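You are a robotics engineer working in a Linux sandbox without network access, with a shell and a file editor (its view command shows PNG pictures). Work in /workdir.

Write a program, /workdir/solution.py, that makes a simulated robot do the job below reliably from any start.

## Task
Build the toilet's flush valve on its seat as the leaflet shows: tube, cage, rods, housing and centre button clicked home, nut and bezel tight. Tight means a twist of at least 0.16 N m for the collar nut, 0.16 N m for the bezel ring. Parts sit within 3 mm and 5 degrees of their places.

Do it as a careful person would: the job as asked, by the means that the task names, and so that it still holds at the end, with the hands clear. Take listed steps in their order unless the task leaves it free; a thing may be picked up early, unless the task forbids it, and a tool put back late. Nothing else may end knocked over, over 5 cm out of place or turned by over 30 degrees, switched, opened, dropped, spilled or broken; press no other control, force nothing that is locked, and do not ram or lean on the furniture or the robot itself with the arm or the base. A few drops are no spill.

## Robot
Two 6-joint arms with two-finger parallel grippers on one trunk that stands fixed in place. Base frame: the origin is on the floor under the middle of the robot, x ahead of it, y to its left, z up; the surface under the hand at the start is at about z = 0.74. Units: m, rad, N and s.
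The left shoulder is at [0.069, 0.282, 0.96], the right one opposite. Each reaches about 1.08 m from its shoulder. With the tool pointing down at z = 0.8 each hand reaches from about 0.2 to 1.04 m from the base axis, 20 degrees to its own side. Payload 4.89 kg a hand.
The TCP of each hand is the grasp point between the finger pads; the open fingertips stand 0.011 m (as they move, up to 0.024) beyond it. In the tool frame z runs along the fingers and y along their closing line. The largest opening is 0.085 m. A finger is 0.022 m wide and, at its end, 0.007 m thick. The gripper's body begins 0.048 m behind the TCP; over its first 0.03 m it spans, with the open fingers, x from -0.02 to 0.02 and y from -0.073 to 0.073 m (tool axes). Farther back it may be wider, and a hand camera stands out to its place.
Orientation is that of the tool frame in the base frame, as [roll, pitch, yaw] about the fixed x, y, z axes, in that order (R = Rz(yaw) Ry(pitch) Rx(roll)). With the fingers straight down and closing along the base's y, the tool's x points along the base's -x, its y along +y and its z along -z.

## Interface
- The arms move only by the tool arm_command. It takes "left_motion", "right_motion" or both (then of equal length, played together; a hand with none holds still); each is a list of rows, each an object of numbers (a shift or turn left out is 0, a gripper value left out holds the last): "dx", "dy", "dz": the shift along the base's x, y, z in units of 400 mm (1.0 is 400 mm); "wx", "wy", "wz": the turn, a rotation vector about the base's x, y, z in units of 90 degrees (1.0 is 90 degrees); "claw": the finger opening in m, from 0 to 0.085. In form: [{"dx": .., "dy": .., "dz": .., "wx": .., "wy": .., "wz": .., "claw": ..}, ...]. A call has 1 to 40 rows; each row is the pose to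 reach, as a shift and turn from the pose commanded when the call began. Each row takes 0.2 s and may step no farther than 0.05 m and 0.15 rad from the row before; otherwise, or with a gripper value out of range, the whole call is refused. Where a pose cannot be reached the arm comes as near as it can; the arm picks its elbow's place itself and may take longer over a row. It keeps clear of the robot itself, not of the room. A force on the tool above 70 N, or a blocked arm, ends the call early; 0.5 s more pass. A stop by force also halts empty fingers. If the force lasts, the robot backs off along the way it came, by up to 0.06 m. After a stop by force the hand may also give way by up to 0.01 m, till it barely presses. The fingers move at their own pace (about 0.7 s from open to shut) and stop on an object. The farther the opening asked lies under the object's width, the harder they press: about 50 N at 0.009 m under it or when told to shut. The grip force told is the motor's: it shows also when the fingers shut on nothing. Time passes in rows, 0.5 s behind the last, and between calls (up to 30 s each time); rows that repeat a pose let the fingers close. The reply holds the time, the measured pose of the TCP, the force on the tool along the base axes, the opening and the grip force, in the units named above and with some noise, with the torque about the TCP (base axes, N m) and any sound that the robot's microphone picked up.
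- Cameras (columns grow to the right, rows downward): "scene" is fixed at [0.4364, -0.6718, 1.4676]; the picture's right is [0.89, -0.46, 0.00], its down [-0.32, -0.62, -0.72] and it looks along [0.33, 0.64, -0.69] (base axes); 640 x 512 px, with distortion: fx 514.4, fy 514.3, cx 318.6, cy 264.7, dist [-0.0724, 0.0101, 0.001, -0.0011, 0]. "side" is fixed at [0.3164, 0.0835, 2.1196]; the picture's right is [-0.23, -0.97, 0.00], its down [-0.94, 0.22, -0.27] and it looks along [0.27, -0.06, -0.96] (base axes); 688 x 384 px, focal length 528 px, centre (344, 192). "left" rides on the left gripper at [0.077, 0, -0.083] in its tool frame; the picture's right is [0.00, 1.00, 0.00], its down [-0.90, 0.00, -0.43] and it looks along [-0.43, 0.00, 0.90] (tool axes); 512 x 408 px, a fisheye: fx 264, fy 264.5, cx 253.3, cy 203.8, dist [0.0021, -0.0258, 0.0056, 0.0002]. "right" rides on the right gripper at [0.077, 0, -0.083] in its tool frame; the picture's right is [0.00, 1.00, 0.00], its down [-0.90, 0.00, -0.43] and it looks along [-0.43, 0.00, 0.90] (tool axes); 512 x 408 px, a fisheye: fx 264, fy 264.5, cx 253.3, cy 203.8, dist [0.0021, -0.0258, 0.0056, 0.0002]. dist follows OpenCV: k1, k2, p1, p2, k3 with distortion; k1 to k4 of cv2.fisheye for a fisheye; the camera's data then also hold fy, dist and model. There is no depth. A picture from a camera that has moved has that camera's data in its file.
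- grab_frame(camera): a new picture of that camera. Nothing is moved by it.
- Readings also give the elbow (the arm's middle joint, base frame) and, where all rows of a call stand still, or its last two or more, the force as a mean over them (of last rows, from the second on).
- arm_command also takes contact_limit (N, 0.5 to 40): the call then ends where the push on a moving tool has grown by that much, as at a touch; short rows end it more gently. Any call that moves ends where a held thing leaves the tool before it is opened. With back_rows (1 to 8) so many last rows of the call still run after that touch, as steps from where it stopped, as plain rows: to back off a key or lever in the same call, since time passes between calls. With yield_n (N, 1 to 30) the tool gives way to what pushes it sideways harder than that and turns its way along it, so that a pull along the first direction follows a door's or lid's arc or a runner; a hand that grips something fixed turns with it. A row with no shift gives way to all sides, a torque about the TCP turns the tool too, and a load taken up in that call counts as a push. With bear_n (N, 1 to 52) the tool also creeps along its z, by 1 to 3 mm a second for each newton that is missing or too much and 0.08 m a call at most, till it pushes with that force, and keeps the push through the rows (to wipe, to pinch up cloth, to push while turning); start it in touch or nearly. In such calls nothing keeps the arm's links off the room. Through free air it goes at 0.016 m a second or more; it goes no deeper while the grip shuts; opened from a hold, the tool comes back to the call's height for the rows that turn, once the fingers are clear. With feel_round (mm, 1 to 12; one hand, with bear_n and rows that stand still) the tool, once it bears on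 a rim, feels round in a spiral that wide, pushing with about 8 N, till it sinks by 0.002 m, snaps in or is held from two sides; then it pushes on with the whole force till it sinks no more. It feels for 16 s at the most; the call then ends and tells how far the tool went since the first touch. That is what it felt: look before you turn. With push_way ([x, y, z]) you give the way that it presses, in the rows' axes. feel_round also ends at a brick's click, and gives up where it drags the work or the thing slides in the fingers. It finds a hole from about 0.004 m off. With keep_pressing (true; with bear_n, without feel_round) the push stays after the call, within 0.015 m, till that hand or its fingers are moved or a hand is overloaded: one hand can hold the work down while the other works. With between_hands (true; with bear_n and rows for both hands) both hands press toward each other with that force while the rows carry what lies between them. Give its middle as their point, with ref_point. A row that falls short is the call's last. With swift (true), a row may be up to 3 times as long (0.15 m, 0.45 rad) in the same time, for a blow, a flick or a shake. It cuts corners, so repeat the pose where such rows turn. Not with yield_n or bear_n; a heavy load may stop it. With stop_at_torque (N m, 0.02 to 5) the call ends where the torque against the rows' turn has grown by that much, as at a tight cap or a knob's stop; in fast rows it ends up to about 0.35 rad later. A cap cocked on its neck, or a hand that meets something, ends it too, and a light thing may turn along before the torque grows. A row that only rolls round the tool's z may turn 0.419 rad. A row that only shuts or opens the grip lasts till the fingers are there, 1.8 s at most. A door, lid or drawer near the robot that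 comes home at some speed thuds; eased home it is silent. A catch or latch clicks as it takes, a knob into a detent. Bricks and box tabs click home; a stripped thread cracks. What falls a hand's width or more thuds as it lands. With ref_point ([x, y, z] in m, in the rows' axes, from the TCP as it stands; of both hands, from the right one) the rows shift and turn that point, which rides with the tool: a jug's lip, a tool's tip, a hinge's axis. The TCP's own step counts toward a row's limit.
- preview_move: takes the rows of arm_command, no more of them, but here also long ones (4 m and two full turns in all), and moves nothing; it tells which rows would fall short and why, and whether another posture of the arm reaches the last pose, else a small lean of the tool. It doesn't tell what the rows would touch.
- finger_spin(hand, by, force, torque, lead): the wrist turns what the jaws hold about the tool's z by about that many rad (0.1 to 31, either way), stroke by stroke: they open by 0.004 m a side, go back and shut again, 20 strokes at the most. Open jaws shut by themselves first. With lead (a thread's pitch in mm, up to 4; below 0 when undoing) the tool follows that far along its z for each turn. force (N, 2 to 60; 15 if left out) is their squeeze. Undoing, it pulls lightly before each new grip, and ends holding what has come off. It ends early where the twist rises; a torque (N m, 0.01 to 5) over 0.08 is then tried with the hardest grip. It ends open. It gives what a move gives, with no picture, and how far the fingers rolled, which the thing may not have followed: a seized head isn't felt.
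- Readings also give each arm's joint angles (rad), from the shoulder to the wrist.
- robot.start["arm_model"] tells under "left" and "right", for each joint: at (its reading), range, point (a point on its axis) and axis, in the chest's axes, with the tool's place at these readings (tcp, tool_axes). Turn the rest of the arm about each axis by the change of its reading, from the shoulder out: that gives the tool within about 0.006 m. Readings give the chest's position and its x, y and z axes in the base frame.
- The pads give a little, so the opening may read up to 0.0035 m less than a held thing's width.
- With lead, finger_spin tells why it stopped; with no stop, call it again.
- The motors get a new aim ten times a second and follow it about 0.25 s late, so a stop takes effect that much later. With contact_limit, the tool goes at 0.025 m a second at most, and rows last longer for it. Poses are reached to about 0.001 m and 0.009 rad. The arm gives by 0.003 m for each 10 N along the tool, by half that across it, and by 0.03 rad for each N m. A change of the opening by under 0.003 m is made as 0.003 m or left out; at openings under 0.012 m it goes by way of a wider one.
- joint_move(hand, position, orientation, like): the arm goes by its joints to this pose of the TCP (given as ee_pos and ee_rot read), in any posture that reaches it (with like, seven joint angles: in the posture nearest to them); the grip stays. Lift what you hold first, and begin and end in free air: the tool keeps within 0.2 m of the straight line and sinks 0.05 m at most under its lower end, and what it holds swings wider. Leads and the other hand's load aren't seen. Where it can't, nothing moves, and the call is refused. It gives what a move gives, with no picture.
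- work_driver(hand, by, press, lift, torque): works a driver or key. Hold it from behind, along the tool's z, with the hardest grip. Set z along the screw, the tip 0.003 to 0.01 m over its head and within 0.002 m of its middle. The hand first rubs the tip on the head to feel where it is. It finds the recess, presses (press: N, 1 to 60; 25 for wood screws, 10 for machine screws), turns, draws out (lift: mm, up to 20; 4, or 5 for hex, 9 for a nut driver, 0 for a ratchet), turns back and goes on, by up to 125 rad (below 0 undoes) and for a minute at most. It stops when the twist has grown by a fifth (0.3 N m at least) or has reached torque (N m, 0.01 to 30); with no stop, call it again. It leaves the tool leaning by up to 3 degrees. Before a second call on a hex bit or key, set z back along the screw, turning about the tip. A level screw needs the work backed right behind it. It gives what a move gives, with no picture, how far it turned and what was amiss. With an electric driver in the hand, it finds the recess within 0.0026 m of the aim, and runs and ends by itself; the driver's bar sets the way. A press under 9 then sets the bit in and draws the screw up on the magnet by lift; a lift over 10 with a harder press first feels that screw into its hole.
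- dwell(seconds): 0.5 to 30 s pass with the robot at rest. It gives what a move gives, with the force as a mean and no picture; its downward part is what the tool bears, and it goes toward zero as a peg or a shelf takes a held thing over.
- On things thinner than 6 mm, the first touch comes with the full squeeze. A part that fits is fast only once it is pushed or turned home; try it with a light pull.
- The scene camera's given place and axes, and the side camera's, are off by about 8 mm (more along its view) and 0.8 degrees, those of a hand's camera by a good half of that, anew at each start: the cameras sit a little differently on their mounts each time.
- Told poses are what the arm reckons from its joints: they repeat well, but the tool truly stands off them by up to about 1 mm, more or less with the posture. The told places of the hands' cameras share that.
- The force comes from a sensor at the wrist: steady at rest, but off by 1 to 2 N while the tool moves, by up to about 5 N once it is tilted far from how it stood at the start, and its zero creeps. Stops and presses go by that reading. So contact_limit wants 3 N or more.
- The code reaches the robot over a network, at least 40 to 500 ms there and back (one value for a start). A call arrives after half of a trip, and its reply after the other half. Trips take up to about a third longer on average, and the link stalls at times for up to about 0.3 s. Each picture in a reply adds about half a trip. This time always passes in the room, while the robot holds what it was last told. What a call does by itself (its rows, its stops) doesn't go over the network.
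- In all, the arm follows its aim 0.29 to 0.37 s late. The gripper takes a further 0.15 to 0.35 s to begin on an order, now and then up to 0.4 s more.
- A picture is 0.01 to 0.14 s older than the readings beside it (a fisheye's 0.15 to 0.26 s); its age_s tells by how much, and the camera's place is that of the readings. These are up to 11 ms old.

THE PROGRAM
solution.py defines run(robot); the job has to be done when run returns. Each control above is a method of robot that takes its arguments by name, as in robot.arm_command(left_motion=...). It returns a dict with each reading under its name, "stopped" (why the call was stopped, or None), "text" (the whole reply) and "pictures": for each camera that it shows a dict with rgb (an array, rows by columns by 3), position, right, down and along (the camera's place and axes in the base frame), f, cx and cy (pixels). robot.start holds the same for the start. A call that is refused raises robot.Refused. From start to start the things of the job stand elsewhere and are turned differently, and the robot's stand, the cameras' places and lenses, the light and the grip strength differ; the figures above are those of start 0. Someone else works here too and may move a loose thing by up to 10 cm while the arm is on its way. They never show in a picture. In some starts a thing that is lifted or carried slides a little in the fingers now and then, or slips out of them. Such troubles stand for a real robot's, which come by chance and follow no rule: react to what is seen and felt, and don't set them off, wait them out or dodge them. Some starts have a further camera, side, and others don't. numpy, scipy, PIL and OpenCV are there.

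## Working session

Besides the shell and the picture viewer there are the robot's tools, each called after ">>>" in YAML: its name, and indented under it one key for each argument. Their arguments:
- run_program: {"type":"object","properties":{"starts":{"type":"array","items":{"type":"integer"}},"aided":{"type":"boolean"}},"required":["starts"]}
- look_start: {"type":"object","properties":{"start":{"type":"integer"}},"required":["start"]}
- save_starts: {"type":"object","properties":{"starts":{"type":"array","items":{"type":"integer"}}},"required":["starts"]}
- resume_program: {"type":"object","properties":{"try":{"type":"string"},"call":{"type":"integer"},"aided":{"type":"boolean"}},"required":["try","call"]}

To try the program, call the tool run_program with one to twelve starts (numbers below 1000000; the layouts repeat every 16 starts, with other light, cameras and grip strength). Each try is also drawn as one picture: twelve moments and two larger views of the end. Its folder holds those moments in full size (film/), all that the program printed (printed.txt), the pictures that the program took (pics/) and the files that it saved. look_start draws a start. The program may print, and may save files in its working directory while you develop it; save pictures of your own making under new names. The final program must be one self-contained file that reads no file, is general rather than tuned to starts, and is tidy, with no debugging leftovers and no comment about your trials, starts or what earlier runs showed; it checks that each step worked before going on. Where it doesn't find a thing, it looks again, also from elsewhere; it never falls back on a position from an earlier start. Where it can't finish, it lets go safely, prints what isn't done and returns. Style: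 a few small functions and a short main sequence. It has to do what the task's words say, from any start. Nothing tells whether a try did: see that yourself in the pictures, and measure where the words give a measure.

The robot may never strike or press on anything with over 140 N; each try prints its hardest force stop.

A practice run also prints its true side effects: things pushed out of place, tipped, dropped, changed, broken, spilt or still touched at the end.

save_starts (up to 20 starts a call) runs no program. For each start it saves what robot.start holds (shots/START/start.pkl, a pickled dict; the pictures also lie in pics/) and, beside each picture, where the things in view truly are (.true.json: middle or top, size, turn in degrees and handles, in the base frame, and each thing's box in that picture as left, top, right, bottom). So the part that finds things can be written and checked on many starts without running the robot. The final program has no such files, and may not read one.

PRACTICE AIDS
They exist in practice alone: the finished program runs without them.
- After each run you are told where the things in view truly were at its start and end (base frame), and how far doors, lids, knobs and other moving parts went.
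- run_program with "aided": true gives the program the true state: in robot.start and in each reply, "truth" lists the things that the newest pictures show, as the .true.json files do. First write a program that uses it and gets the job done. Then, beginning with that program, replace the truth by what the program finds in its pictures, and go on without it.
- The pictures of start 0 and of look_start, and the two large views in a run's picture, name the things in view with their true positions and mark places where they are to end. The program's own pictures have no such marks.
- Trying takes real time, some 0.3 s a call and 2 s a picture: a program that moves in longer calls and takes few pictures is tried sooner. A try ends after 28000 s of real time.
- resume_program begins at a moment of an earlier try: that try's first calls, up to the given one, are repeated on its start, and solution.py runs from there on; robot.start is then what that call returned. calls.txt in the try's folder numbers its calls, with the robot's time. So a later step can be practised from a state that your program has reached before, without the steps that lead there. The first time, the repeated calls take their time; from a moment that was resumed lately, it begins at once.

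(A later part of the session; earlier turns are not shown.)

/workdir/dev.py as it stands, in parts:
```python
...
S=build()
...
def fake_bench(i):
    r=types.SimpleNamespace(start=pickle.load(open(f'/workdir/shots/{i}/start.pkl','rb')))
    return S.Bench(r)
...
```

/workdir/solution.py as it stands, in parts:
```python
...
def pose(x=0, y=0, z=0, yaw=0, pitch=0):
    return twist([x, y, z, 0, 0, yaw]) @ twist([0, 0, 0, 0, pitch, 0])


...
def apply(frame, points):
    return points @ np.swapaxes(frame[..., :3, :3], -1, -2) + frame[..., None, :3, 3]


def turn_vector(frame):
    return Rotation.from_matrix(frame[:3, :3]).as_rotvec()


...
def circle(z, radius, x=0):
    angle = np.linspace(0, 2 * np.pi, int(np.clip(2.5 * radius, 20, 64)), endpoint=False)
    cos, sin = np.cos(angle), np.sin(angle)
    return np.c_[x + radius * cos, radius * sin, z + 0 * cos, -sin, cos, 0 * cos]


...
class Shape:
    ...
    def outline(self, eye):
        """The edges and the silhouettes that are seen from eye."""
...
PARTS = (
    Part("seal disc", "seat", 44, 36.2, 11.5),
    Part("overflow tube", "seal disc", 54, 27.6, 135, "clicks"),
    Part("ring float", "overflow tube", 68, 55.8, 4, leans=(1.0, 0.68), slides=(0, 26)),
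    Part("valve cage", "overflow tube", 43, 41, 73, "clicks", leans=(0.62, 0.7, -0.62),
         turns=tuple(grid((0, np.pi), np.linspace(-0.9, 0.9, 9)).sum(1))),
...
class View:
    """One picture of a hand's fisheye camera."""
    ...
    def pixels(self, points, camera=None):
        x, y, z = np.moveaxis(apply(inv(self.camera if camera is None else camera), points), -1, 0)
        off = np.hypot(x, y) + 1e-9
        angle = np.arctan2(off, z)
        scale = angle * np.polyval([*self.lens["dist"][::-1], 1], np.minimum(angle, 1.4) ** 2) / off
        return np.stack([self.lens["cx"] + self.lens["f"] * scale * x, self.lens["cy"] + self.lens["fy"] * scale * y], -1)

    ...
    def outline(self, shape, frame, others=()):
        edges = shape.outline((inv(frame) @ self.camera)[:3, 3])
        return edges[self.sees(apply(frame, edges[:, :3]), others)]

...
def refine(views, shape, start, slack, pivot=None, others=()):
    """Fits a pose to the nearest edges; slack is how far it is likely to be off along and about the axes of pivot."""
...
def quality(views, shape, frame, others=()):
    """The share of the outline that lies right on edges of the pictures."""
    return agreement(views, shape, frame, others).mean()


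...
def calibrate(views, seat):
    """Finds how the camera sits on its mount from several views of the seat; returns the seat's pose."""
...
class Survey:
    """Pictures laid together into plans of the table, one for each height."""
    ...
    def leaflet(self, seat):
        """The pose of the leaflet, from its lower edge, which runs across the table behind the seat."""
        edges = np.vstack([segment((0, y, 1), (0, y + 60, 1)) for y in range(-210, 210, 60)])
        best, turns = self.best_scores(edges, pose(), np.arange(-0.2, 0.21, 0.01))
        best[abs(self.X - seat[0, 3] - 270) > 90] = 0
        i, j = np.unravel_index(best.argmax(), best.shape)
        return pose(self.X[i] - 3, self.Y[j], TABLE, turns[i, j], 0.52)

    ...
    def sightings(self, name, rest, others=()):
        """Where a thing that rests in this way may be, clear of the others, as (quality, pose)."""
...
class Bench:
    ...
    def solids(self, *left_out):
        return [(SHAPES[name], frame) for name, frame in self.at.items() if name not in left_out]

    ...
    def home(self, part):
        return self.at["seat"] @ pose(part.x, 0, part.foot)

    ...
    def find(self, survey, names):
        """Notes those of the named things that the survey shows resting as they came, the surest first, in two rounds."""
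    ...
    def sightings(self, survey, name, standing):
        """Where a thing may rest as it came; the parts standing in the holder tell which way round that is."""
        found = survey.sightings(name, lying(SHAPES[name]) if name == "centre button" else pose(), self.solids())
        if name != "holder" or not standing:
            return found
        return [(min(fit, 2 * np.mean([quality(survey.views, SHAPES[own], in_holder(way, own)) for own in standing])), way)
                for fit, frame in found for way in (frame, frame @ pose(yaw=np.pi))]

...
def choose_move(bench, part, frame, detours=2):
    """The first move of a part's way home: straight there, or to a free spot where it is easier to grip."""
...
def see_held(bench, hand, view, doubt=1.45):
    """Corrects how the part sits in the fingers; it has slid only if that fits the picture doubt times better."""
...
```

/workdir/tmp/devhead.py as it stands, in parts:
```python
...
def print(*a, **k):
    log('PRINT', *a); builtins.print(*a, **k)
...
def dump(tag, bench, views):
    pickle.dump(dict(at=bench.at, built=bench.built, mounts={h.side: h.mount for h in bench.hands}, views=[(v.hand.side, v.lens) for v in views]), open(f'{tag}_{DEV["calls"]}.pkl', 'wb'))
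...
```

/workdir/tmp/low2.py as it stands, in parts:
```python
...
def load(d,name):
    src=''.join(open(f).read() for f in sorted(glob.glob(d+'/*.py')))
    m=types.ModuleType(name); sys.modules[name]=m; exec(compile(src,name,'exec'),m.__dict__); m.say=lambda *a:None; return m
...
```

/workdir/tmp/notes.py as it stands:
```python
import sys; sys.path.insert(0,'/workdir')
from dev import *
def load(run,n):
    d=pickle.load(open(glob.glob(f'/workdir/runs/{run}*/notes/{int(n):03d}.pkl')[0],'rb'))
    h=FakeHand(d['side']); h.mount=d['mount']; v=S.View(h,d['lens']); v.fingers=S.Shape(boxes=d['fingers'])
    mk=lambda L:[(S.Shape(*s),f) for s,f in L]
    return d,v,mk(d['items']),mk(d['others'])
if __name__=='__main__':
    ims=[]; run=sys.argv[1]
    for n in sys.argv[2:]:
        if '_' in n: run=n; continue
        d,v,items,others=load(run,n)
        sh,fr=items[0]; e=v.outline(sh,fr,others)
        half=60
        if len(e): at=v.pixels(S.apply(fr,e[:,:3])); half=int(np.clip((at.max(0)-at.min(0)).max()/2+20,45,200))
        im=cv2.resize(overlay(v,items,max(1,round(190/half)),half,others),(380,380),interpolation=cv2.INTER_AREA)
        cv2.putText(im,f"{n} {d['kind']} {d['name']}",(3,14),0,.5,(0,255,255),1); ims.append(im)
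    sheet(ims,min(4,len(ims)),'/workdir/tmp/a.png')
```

View /workdir/tmp/ends.png

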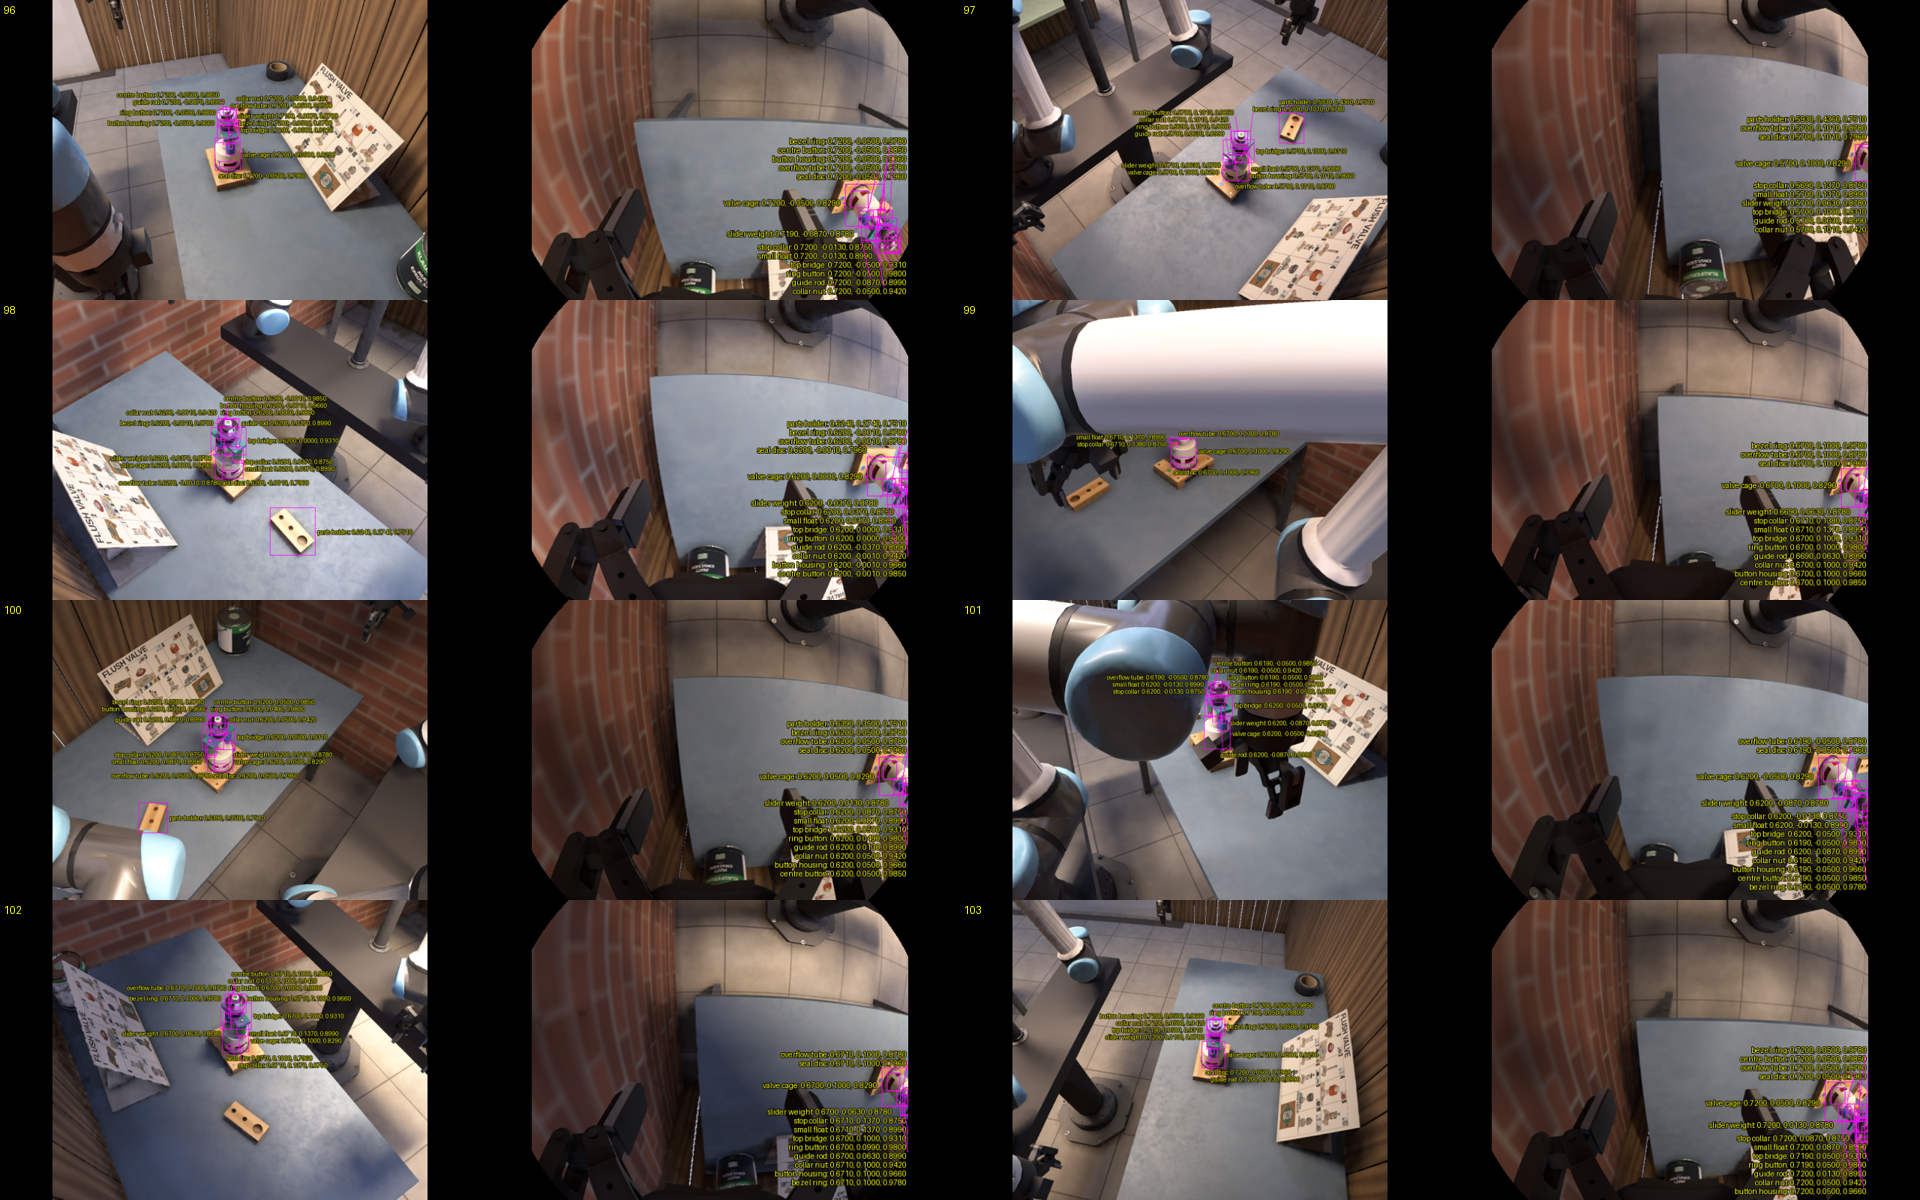

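View /workdir/runs/041_start99/film.png

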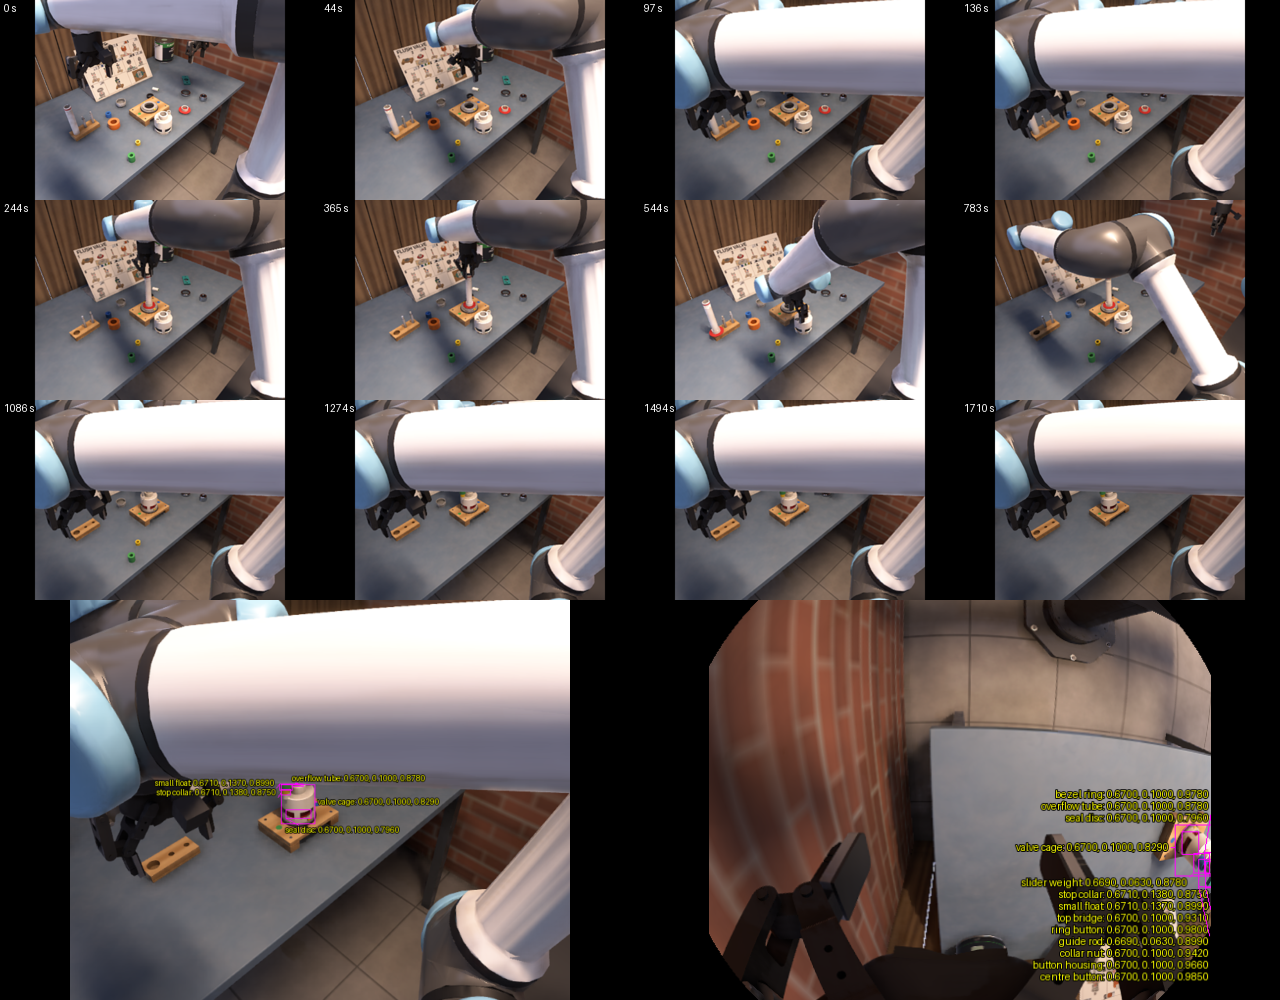

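```bash
cd /workdir && python - <<'E'
from PIL import Image, ImageDraw
import json
names=['087_left','093_left','095_left','109_left','111_left','126_left']
names=['079_right']+names+['134_left']
W=Image.new('RGB',(512*4,408*2))
for k,n in enumerate(names):
    im=Image.open(f'runs/041_start99/pics/{n}.png').convert('RGB'); j=json.load(open(f'runs/041_start99/pics/{n}.json'))
    print(n,j.get('position'))
    ImageDraw.Draw(im).text((4,4),n,fill='yellow'); W.paste(im,(512*(k%4),408*(k//4)))
W.save('tmp/a.png')
E
cat src/10_vision.py
```

```text
079_right [0.6043, 0.0611, 0.9126]
087_left [0.7127, 0.4216, 1.0374]
093_left [0.596, 0.1208, 1.0669]
095_left [0.5956, 0.1207, 1.0565]
109_left [0.6016, 0.1192, 1.0793]
111_left [0.5992, 0.1196, 1.0665]
126_left [0.7168, 0.4221, 1.0312]
134_left [0.539, 0.255, 1.0838]

# ---------------------------------------------------------------- pictures

def edge_field(image):
    """Per pixel: the edge's strength, from 0 to 1, at twice the angle of its normal."""
    image = cv2.GaussianBlur(image, (0, 0), 0.7)
    dx, dy = (cv2.Sobel(image, -1, i, 1 - i) / 8 for i in (1, 0))
    xx, yy, xy = (dx * dx).sum(2), (dy * dy).sum(2), (dx * dy).sum(2)
    lit = (xx + yy)[::4, ::4][image[::4, ::4].sum(2) > 0]
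    grain = np.median(lit) if len(lit) else 0
    return (xx - yy + 2j * xy) / (xx + yy + 5 * grain + 10)


class View:
    """One picture of a hand's fisheye camera."""

    def __init__(self, hand, picture):
        self.hand, self.lens = hand, picture
        self.rgb = picture["rgb"].astype(np.float32)
        self.smooth = cv2.GaussianBlur(self.rgb, (0, 0), 0.6)
        self.told = twist(np.r_[1000 * np.array(picture["position"]), 0, 0, 0])
        self.told[:3, :3] = Rotation.from_matrix(np.array([picture[k] for k in ("right", "down", "along")]).T).as_matrix()
        self.tool = self.told @ inv(CAMERA)
        self.fingers = gripper(round(hand.gap))
        self.heeded = np.ones(self.rgb.shape[:2], np.uint8)

    @property
    def camera(self):
        return self.told @ self.hand.mount

    @cached_property
    def field(self):
        return edge_field(self.rgb)

    def pixels(self, points, camera=None):
        x, y, z = np.moveaxis(apply(inv(self.camera if camera is None else camera), points), -1, 0)
        off = np.hypot(x, y) + 1e-9
        angle = np.arctan2(off, z)
        scale = angle * np.polyval([*self.lens["dist"][::-1], 1], np.minimum(angle, 1.4) ** 2) / off
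        return np.stack([self.lens["cx"] + self.lens["f"] * scale * x, self.lens["cy"] + self.lens["fy"] * scale * y], -1)

    def framed(self, pixels):
        off = pixels - (self.lens["cx"], self.lens["cy"])
        return (abs(off) < np.array(self.rgb.shape[1::-1]) / 2 - 8).all(-1) & (norm(off, axis=-1) < 262)

    def sees(self, points, others=()):
        """Which points are in the picture, hidden neither by the hand nor by the others: (shape, pose) pairs."""
        seen = self.framed(self.pixels(points))
        for shape, frame, skin in [(self.fingers, self.tool, -1)] + [(*other, 0.15) for other in others]:
            local = apply(inv(frame), np.vstack([points, self.camera[:3, 3]]))
            seen &= ~shape.hides(local[:-1], local[-1], skin)
        return seen

    def outline(self, shape, frame, others=()):
        edges = shape.outline((inv(frame) @ self.camera)[:3, 3])
        return edges[self.sees(apply(frame, edges[:, :3]), others)]

    def trace(self, edges, frames):
        """Pixels and unit normals of the edges of a thing at one pose or a stack of poses."""
        at = self.pixels(apply(frames, edges[:, :3]))
        along = self.pixels(apply(frames, edges[:, :3] + 0.1 * edges[:, 3:])) - at
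        return at, along[..., ::-1] * (1, -1) / (norm(along, axis=-1, keepdims=True) + 1e-9)

    def overlook(self, solids):
        """From now on, takes no heed of the edges that these known things account for."""
        for shape, frame in solids:
            at, normal = self.trace(self.outline(shape, frame), frame)
            along = 5 * normal[:, ::-1] * (1, -1)
            cv2.polylines(self.heeded, np.rint(np.stack([at - along, at + along], 1)).astype(np.int32), False, 0, 4)

    def match(self, edges, frames):
        """How well each edge lies on an edge of the picture, at each pose: 1 at best, about 0 by chance."""
        at, normal = self.trace(edges, frames)
        column, row = np.moveaxis(np.rint(at).astype(int).clip(0, np.array(self.rgb.shape[1::-1]) - 1), -1, 0)
        return self.heeded[row, column] * (self.field[row, column] * (normal @ (1, -1j)) ** 2).real

    def sample(self, pixels):
        pixels = pixels.astype(np.float32)
        return cv2.remap(self.smooth, pixels[..., 0], pixels[..., 1], cv2.INTER_CUBIC)

    def nearest_edges(self, at, normal, reach):
        """Along each normal, the offset of the best edge within reach pixels, and a weight for it."""
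        steps = np.arange(-reach - 1, reach + 1.01, 0.25)
        line = at[:, None] + steps[:, None] * normal[:, None]
        profile = sum(self.sample(line + side * normal[:, None, ::-1] * (1, -1)) for side in (-1, 0, 1)) / 3
        slope, steps = norm(profile[:, 6:] - profile[:, :-6], axis=2), steps[3:-3]
        before, here, after = slope[:, :-2], slope[:, 1:-1], slope[:, 2:]
        peaks = here * (here >= before) * (here >= after) * np.exp(-(steps[1:-1] / reach) ** 2)
        best = np.arange(len(at)), peaks.argmax(1)
        bend = np.minimum(before[best] - 2 * here[best] + after[best], -1e-3)
        offset = steps[1:-1][best[1]] + np.clip((before[best] - after[best]) / bend, -1, 1) / 8
        return np.c_[offset, peaks[best] ** 2 / (peaks[best] ** 2 + 12 ** 2)]

    def colour(self, points):
        return np.median(self.sample(self.pixels(points)[None])[0], axis=0)


def refine(views, shape, start, slack, pivot=None, others=()):
    """Fits a pose to the nearest edges; slack is how far it is likely to be off along and about the axes of pivot."""
    pivot = start if pivot is None else pivot
    axes = np.diag(slack)[np.flatnonzero(slack)]
    x = np.zeros(len(axes))

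    def placed(x):
        return pivot @ twist(x @ axes) @ inv(pivot) @ start

    for reach in (3, 2, 1.5, 1.5):
        rows = [np.zeros((0, len(x) + 2))]
        for view in views:
            edges = view.outline(shape, placed(x), others)
            if len(edges):
                at, normal = view.trace(edges, placed(x))
                nudged = view.pixels(apply(placed(x + 0.01 * np.eye(len(x))), edges[:, :3]))
                rows.append(np.c_[((nudged - at) * normal).sum(-1).T / 0.01, view.nearest_edges(at, normal, reach)])
        rows = np.vstack(rows)
        slopes, offsets, weights, step = rows[:, :-2], rows[:, -2], rows[:, -1], 0 * x
        for _ in range(6):
            trust = weights / (1 + ((offsets - slopes @ step) / (reach / 3)) ** 2)
            step = np.linalg.solve(slopes.T * trust @ slopes + np.eye(len(x)), slopes.T @ (trust * offsets) - x)
        x = x + step
    return placed(x)


def agreement(views, shape, frame, others):
    """How well each edge of the outline lies right on an edge of the pictures; just 0 where those are overlooked."""
    hits = [np.zeros(5)]
    for view in views:
        edges = view.outline(shape, frame, others)
        if len(edges):
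            offsets = view.nearest_edges(*view.trace(edges, frame), 1.5)[:, 0]
            hits.append(view.match(edges, frame) * np.exp(-(offsets / 0.9) ** 2))
    return np.concatenate(hits)


def quality(views, shape, frame, others=()):
    """The share of the outline that lies right on edges of the pictures."""
    return agreement(views, shape, frame, others).mean()


def search(view, shape, start, ranges, pivot=None, others=()):
    """The best pose on a grid; ranges holds (half width, step) for axes 0 to 5 of pivot."""
    pivot = start if pivot is None else pivot
    edges = view.outline(shape, start, others)
    if len(edges) < 15:
        return start
    axes = [np.arange(-round(half / step), round(half / step) + 1) * step
            for half, step in (ranges.get(axis, (0, 1)) for axis in range(6))]
    frames = pivot @ twist(grid(*axes)) @ inv(pivot) @ start
    edges = edges[::1 + len(edges) // 200]
    scores = np.concatenate([view.match(edges, frames[i:i + 1000]).mean(1) for i in range(0, len(frames), 1000)])
    return frames[scores.argmax()]


def rolled(view, shape, frame, others):
    """The pose, turned about its own axis if the picture shows that plainly."""
    ways = [frame @ pose(yaw=turn) for turn in np.arange(-1.55, 1.6, 0.05)]
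    best = max(ways, key=lambda way: quality([view], shape, way, others))
    return best if quality([view], shape, best, others) > 1.1 * quality([view], shape, frame, others) else frame


def adjust_mount(views, fits, seat):
    """Sets the camera's mount so that its views agree on one pose of the seat, which it returns."""
    points = SEAT.creases[::8, :3]
    seen = [(view, points[shown], view.pixels(apply(fit, points[shown])))
            for view, fit in zip(views, fits) for shown in [view.sees(apply(fit, points))]]
    slack = np.array([3, 3, 6, 0.008, 0.008, 0.008, 10, 10, 0.3, 0, 0, 0.1])

    def misfit(x):
        mount, frame = twist((x * slack)[:6]), seat @ twist((x * slack)[6:])
        errors = [(view.pixels(apply(frame, own), view.told @ mount) - at).ravel() for view, own, at in seen]
        return np.concatenate(errors + [x / 2])

    solution = least_squares(misfit, np.zeros(12), loss="soft_l1", f_scale=0.5)
    views[0].hand.mount = twist((solution.x * slack)[:6])
    return seat @ twist((solution.x * slack)[6:])


def calibrate(views, seat):
    """Finds how the camera sits on its mount from several views of the seat; returns the seat's pose."""
    views = [view for view in views if view.sees(apply(seat, SEAT.creases[:, :3])).mean() > 0.85]
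    wide = {0: (21, 1.5), 1: (21, 1.5), 2: (20, 10), 5: (0.04, 0.02)}
    for ranges in (wide, {0: (6, 1), 1: (6, 1), 2: (6, 3)}, {}) * 2:
        fits = [refine([view], SEAT, search(view, SEAT, seat, ranges), (3, 3, 6, 0.015, 0.015, 0.015)) for view in views]
        seat = adjust_mount(views, fits, seat)
        if not ranges and quality(views, SEAT, seat) > 0.45:
            return seat
    raise Failed("a hand's camera could not be calibrated on the seat")
```

View /workdir/tmp/a.png

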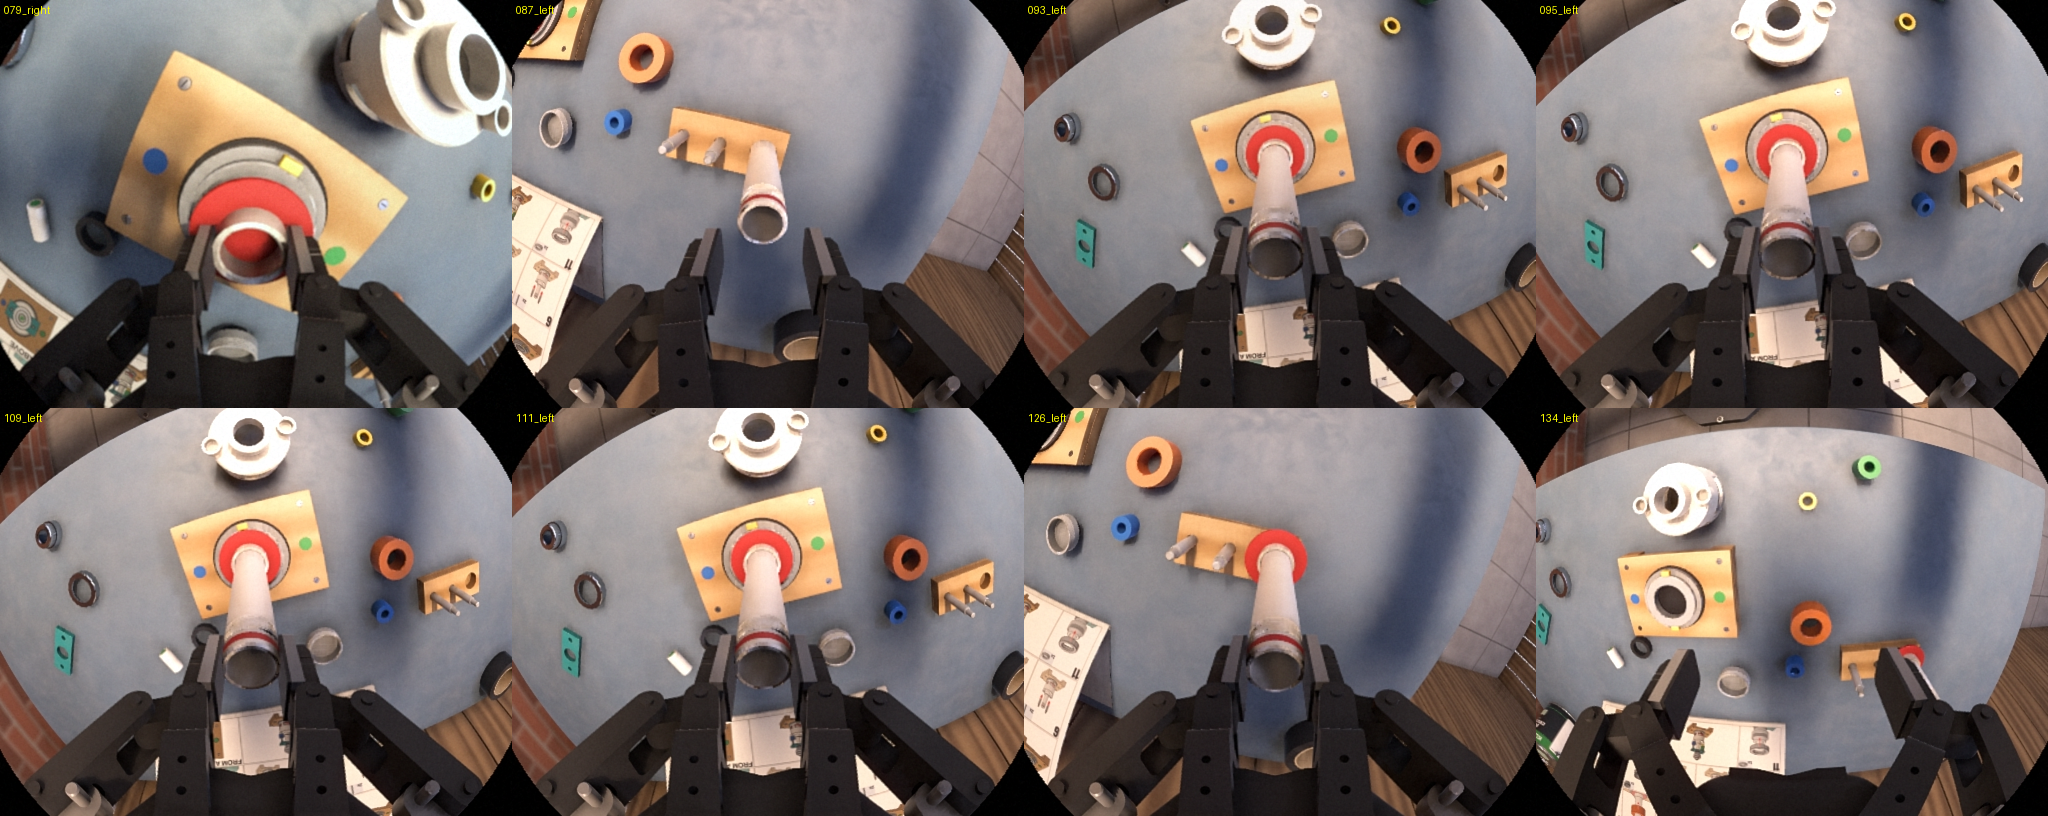

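```bash
cd /workdir && cat tmp/c76.py; cat runs/041_start99/pics/093_left.json; ls runs/041_start99/pics | sed -n 1,12p
```

```text
import sys,os; sys.path.insert(0,'/workdir')
from dev import *
np.set_printoptions(suppress=True,precision=2,linewidth=200)
S.say=S.note=S.dump=lambda *a,**k:None
D='/workdir/runs/034_start76'
b=fake_bench(12); hands={h.side:h for h in b.hands}
for h in b.hands: h.gap=85
def V(lo,hi):
    out=[]
    for f in sorted(glob.glob(D+'/pics/*.png')):
        n=int(os.path.basename(f)[:3])
        if lo<=n<=hi and n:
            p=json.load(open(f[:-3]+'json')); p['rgb']=cv2.imread(f)[...,::-1].copy(); out.append(S.View(hands[f.split('_')[-1][:-4]],p))
    return out
if not os.path.exists('/workdir/tmp/c76.pkl'):
    views=V(1,68); seat=max(S.Survey(views[:1]).sightings('seat',S.pose()),key=lambda e:e[0])[1]
    for s in hands: seat=S.calibrate([v for v in views[1:] if v.hand.side==s],seat)
    if seat[1,0]<0: seat=seat@S.pose(yaw=np.pi)
    b.at['seat']=seat; sv=S.Survey([v for v in views[1:] if 990<v.tool[2,3]<1040]); b.at['leaflet']=sv.leaflet(seat); b.find(sv,S.SHAPES)
    spots=[f[:2,3] for n,f in b.at.items() if n!='leaflet']; places=[(a+c)/2 for a,c in S.itertools.combinations_with_replacement(spots,2)]
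    pickle.dump((b.at,[h.mount for h in b.hands],places),open('/workdir/tmp/c76.pkl','wb'))
b.at,m,b.places=pickle.load(open('/workdir/tmp/c76.pkl','rb'))
for h,x in zip(b.hands,m): h.mount=x
for p in S.PARTS[:10]: b.at[p.name]=b.home(p); b.built.append(p.name)
b.at.pop('collar nut'); nut=S.PART['collar nut']
if __name__=='__main__':
    print('home',b.home(nut)[:3,3],'way',nut.way)
    ims=[]
    for lo,hi in ((375,398),(402,406),(409,413),(417,421),(424,450),(453,457),(460,464),(467,471)):
        views=V(lo,hi); t=time.time(); r=S.strays(b,views,nut)
        print(lo,round(time.time()-t),[(round(float(q),2),f[:3,2],np.round(f[:3,3])) for q,f in r[:5]])
        print('    on mate',[(int(round(f[2,3]-b.home(nut)[2,3])),round(float(q),2)) for q,f in r if np.linalg.norm((f-b.home(nut))[:2,3])<1])
{"position": [0.596, 0.1208, 1.0669], "right": [0.2621, 0.965, -0.0029], "down": [0.8703, -0.2351, 0.4327], "along": [0.4169, -0.116, -0.9016], "f": 264.0, "cx": 253.3, "cy": 203.8, "fy": 264.5, "dist": [0.0021, -0.0258, 0.0056, 0.0002], "model": "fisheye", "age_s": 0.263}000_left.json
000_left.png
000_right.json
000_right.png
000_scene.json
000_scene.png
000_side.json
000_side.png
005_left.json
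005_left.png
008_left.json
008_left.png
```

```bash
cd /workdir && cp tmp/final_040.py solution.py && cat > tmp/c99.py <<'E'
import sys,os; sys.path.insert(0,'/workdir')
from dev import *
np.set_printoptions(suppress=True,precision=2,linewidth=200)
S.say=S.note=S.dump=lambda *a,**k:None
D='/workdir/runs/041_start99'
b=fake_bench(3); hands={h.side:h for h in b.hands}
for h in b.hands: h.gap=85
def V(lo,hi):
    out=[]
    for f in sorted(glob.glob(D+'/pics/*.png')):
        n=int(os.path.basename(f)[:3])
        if lo<=n<=hi and n:
            p=json.load(open(f[:-3]+'json')); p['rgb']=cv2.imread(f)[...,::-1].copy(); out.append(S.View(hands[f.split('_')[-1][:-4]],p))
    return out
if not os.path.exists('/workdir/tmp/c99.pkl'):
    views=V(1,68); seat=max(S.Survey(views[:1]).sightings('seat',S.pose()),key=lambda e:e[0])[1]
    for s in hands: seat=S.calibrate([v for v in views[1:] if v.hand.side==s],seat)
    if seat[1,0]<0: seat=seat@S.pose(yaw=np.pi)
    b.at['seat']=seat; sv=S.Survey([v for v in views[1:] if 990<v.tool[2,3]<1040]); b.at['leaflet']=sv.leaflet(seat); b.find(sv,S.SHAPES)
    spots=[f[:2,3] for n,f in b.at.items() if n!='leaflet']; places=[(a+c)/2 for a,c in S.itertools.combinations_with_replacement(spots,2)]
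    pickle.dump((b.at,[h.mount for h in b.hands],places),open('/workdir/tmp/c99.pkl','wb'))
b.at,m,b.places=pickle.load(open('/workdir/tmp/c99.pkl','rb'))
for h,x in zip(b.hands,m): h.mount=x
b.at['seal disc']=b.home(S.PARTS[0]); b.built.append('seal disc')
tube=S.PARTS[1]
plan=S.choose_move(b,tube,b.at[tube.name]); b.at.pop(tube.name)
h=plan.hand; h.gap=26.5; h.load=tube; nominal=np.linalg.inv(plan.grip)
if __name__=='__main__':
    print(h.side,nominal[:3,3]); h.held=nominal; ims=[]
    for n,doubt in ((93,1.45),(95,1.45),(109,1.15),(111,1.15),(126,1.45)):
        v=V(n,n)[0]; others=b.solids()
        qs=[]
        for dz in range(-6,31,2):
            f=v.tool@S.pose(z=dz)@nominal
            f=S.refine([v],tube.shape,f,(1,0.7,1,0.004,0.02,0),v.tool@S.pose(z=14),others)
            qs.append((dz,round(float(S.quality([v],tube.shape,f,others)),2)))
        print(n,qs)
        S.see_held(b,h,v,doubt); print('   program: moved',(h.held-nominal)[:3,3],'tilt',1000*S.turn_vector(h.held@np.linalg.inv(nominal)),'foot over home',(v.tool@h.held-b.home(tube))[:3,3])
        im=v.rgb.astype(np.uint8)[100:320,170:340]; im=cv2.resize(im,None,fx=3,fy=3,interpolation=cv2.INTER_CUBIC)
        for f,c in ((v.tool@h.held,(0,255,0)),):
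            e=v.outline(tube.shape,f,others); px=v.pixels(S.apply(f,e[:,:3]))
            for x,y in px: cv2.circle(im,(int((x-170+.5)*3),int((y-100+.5)*3)),1,c,-1)
        ims.append(im)
    cv2.imwrite('/workdir/tmp/a.png',np.hstack(ims)[...,::-1])
E
python tmp/c99.py
```

```text
left [  0.    -0.   158.59]
93 [(-6, 0.16), (-4, 0.23), (-2, 0.26), (0, 0.3), (2, 0.3), (4, 0.3), (6, 0.32), (8, 0.33), (10, 0.35), (12, 0.32), (14, 0.35), (16, 0.34), (18, 0.5), (20, 0.53), (22, 0.36), (24, 0.38), (26, 0.36), (28, 0.32), (30, 0.31)]
   program: moved [ 3.02 -0.25  0.28] tilt [ 1.02 17.81  0.  ] foot over home [-2.76  0.19 31.09]
95 [(-6, 0.19), (-4, 0.28), (-2, 0.26), (0, 0.29), (2, 0.27), (4, 0.3), (6, 0.35), (8, 0.34), (10, 0.32), (12, 0.29), (14, 0.3), (16, 0.42), (18, 0.5), (20, 0.52), (22, 0.31), (24, 0.38), (26, 0.37), (28, 0.33), (30, 0.28)]
   program: moved [ 5.81 -0.24  0.19] tilt [ 1.49 34.62 -0.  ] foot over home [-3.13  0.62 21.59]
109 [(-6, 0.16), (-4, 0.17), (-2, 0.21), (0, 0.21), (2, 0.24), (4, 0.31), (6, 0.31), (8, 0.28), (10, 0.3), (12, 0.33), (14, 0.33), (16, 0.46), (18, 0.47), (20, 0.35), (22, 0.43), (24, 0.39), (26, 0.31), (28, 0.29), (30, 0.3)]
   program: moved [11.48 -0.42 11.02] tilt [ 3.02 47.81  0.01] foot over home [-11.46   1.76  31.2 ]
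111 [(-6, 0.16), (-4, 0.19), (-2, 0.19), (0, 0.21), (2, 0.25), (4, 0.28), (6, 0.3), (8, 0.29), (10, 0.29), (12, 0.31), (14, 0.31), (16, 0.45), (18, 0.46), (20, 0.32), (22, 0.37), (24, 0.37), (26, 0.3), (28, 0.29), (30, 0.25)]
   program: moved [ 6.47 -0.73 19.43] tilt [ 4.3  46.8   0.03] foot over home [-4.62  1.79 10.94]
126 [(-6, 0.25), (-4, 0.26), (-2, 0.3), (0, 0.32), (2, 0.31), (4, 0.31), (6, 0.33), (8, 0.35), (10, 0.36), (12, 0.34), (14, 0.49), (16, 0.49), (18, 0.4), (20, 0.37), (22, 0.34), (24, 0.28), (26, 0.27), (28, 0.26), (30, 0.32)]
   program: moved [10.66  0.21 17.82] tilt [-0.89 74.74 -0.16] foot over home [109.78 345.87 -21.95]
```

View /workdir/tmp/a.png

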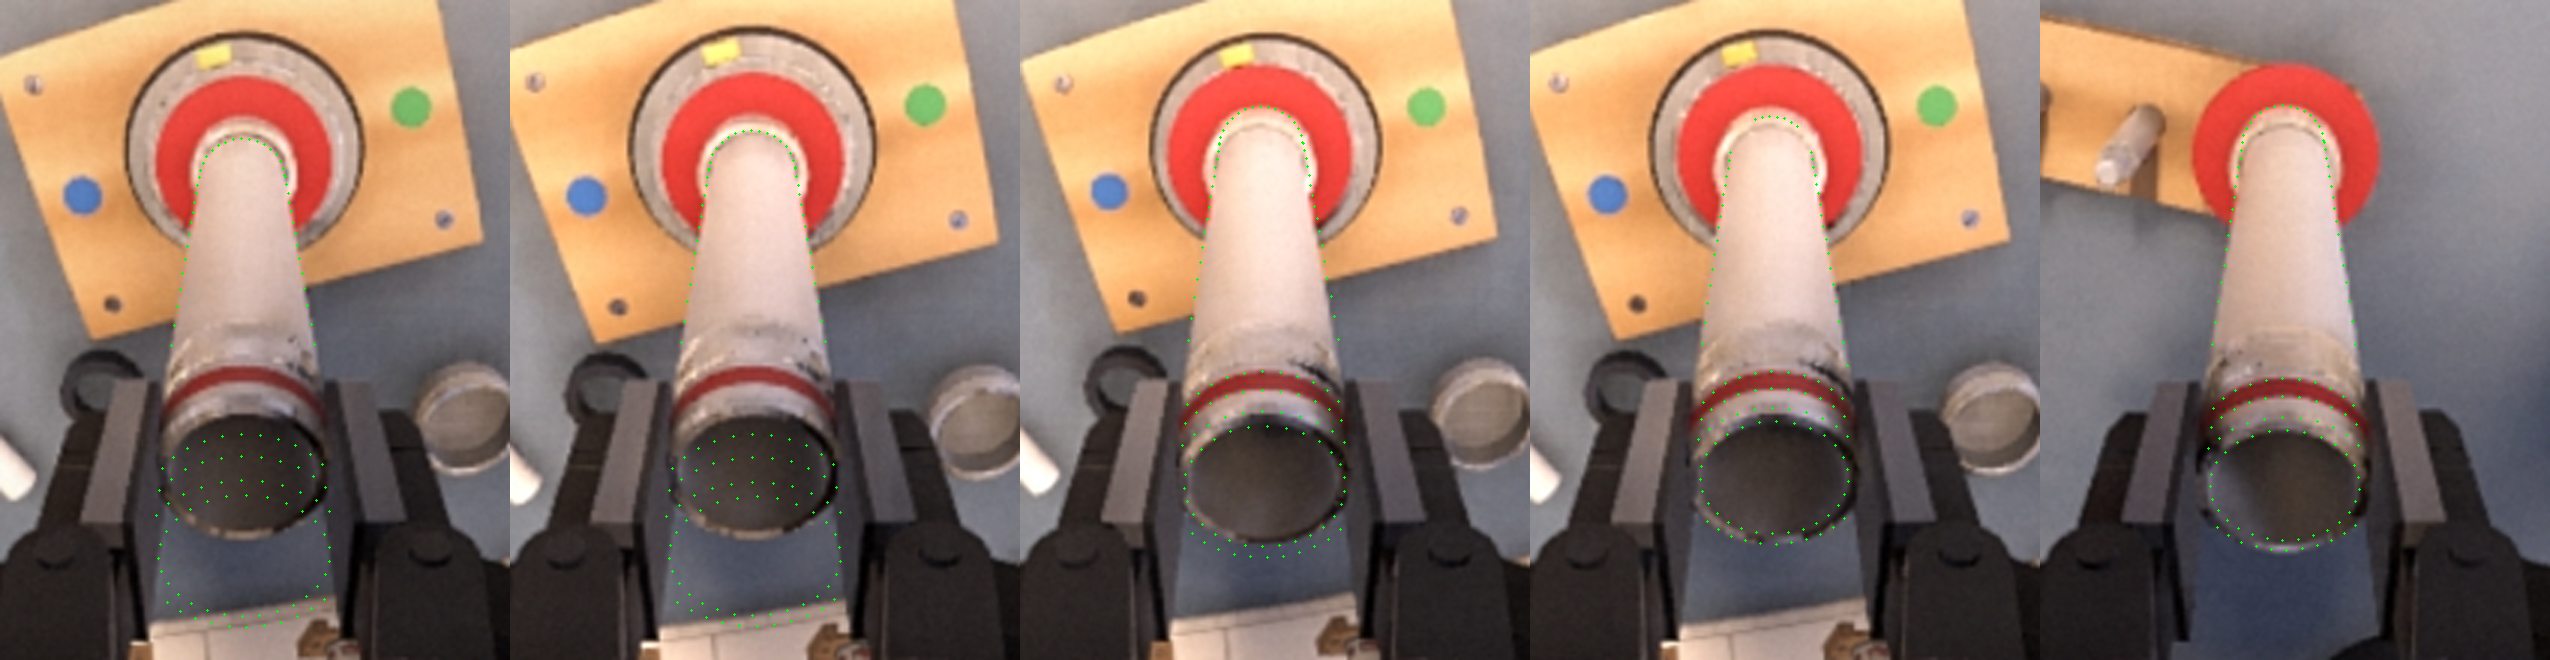

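```bash
cd /workdir && cat tmp/heldtest.py; ls -d runs/*/notes | wc -l; ls runs/*/notes/*.pkl | wc -l; ls -d runs/*/notes | tr '\n' ' '; grep -h " held " runs/*/log.txt | wc -l
```

```text
import sys; sys.path.insert(0,'/workdir'); sys.path.insert(0,'/workdir/tmp')
from dev import *
from notes import load
import re
np.set_printoptions(suppress=True,precision=2,linewidth=200)
def cases(name, firsts=True):
    for f in sorted(glob.glob('runs/027_*/log.txt')):
        run=f.split('/')[1]; held=None; k=0
        for l in open(f):
            if ' lean ' in l: held=None; k=0
            m=re.search(r'#(\d+) held (.*) fit',l)
            if m and m[2]==name:
                d,v,items,others=load(run,m[1])
                new=S.inv(v.tool)@items[0][1]
                old=S.twist(np.r_[0,0,0,-d['info']['tilt']/1000])@new; old[:3,3]=new[:3,3]-d['info']['moved']
                if held is None: held=old
                if k<2: yield run,m[1],k,v,held,others
                k+=1
def fits(part,shape,v,held,others):
    start,pivot=v.tool@held, v.tool@S.pose(z=S.fingertip(part.width)-10)
    slid=S.search(v,shape,start,{0:(8,.8),2:(10,1),4:(.24,.03)},pivot,others)
    fs=[S.refine([v],shape,f,(1,.7,1,.004,.02,0),pivot,others) for f in (start,slid)]
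    return [(S.quality([v],shape,f,others),S.inv(v.tool)@f) for f in fs]
if __name__=='__main__':
    part=S.PART['centre button']
    variants={'old':part.shape,'dot':S.turned((0,38,0,10),marks=((38,6.3,0),)),'bevel':S.turned((0,37,0,10),(37,38,0,9.2),marks=((38,6.3,0),))}
    for run,n,k,v,held,others in cases(part.name):
        out=[]
        for key,sh in variants.items():
            (a,fa),(b,fb)=fits(part,sh,v,held,others)
            out.append('%s %.2f %.2f d%4.1f d%4.1f t%4.0f'%(key,a,b,np.linalg.norm((fa-held)[:3,3]),np.linalg.norm((fb-held)[:3,3]),1000*S.turn_vector(fa@S.inv(held))[1]))
        print(run[-2:],n,k,' | '.join(out))
65
3207
runs/009_start4/notes runs/010_start4/notes runs/011_start4/notes runs/012_start4/notes runs/013_start4/notes runs/014_start4/notes runs/015_start4/notes runs/021_start4/notes runs/023_start0/notes runs/023_start1/notes runs/023_start3/notes runs/023_start6/notes runs/023_start8/notes runs/023_start9/notes runs/026_start9/notes runs/027_start16/notes runs/027_start17/notes runs/027_start18/notes runs/027_start19/notes runs/027_start20/notes runs/027_start21/notes runs/027_start22/notes runs/027_start23/notes runs/027_start26/notes runs/027_start29/notes runs/027_start30/notes runs/027_start31/notes runs/028_start0/notes runs/028_start1/notes runs/028_start2/notes runs/028_start3/notes runs/028_start4/notes runs/028_start5/notes runs/028_start6/notes runs/028_start7/notes runs/028_start8/notes runs/030_start32/notes runs/030_start33/notes runs/030_start34/notes runs/030_start35/notes runs/030_start36/notes runs/030_start37/notes runs/030_start40/notes runs/030_start41/notes runs/030_start42/notes runs/030_start43/notes runs/030_start44/notes runs/030_start45/notes runs/031_start48/notes runs/031_start49/notes runs/031_start50/notes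 runs/031_start51/notes runs/031_start54/notes runs/031_start55/notes runs/031_start56/notes runs/031_start57/notes runs/031_start62/notes runs/031_start63/notes runs/033_start0/notes runs/033_start1/notes runs/033_start2/notes runs/033_start4/notes runs/033_start5/notes runs/033_start8/notes runs/038_start76/notes 1022
```

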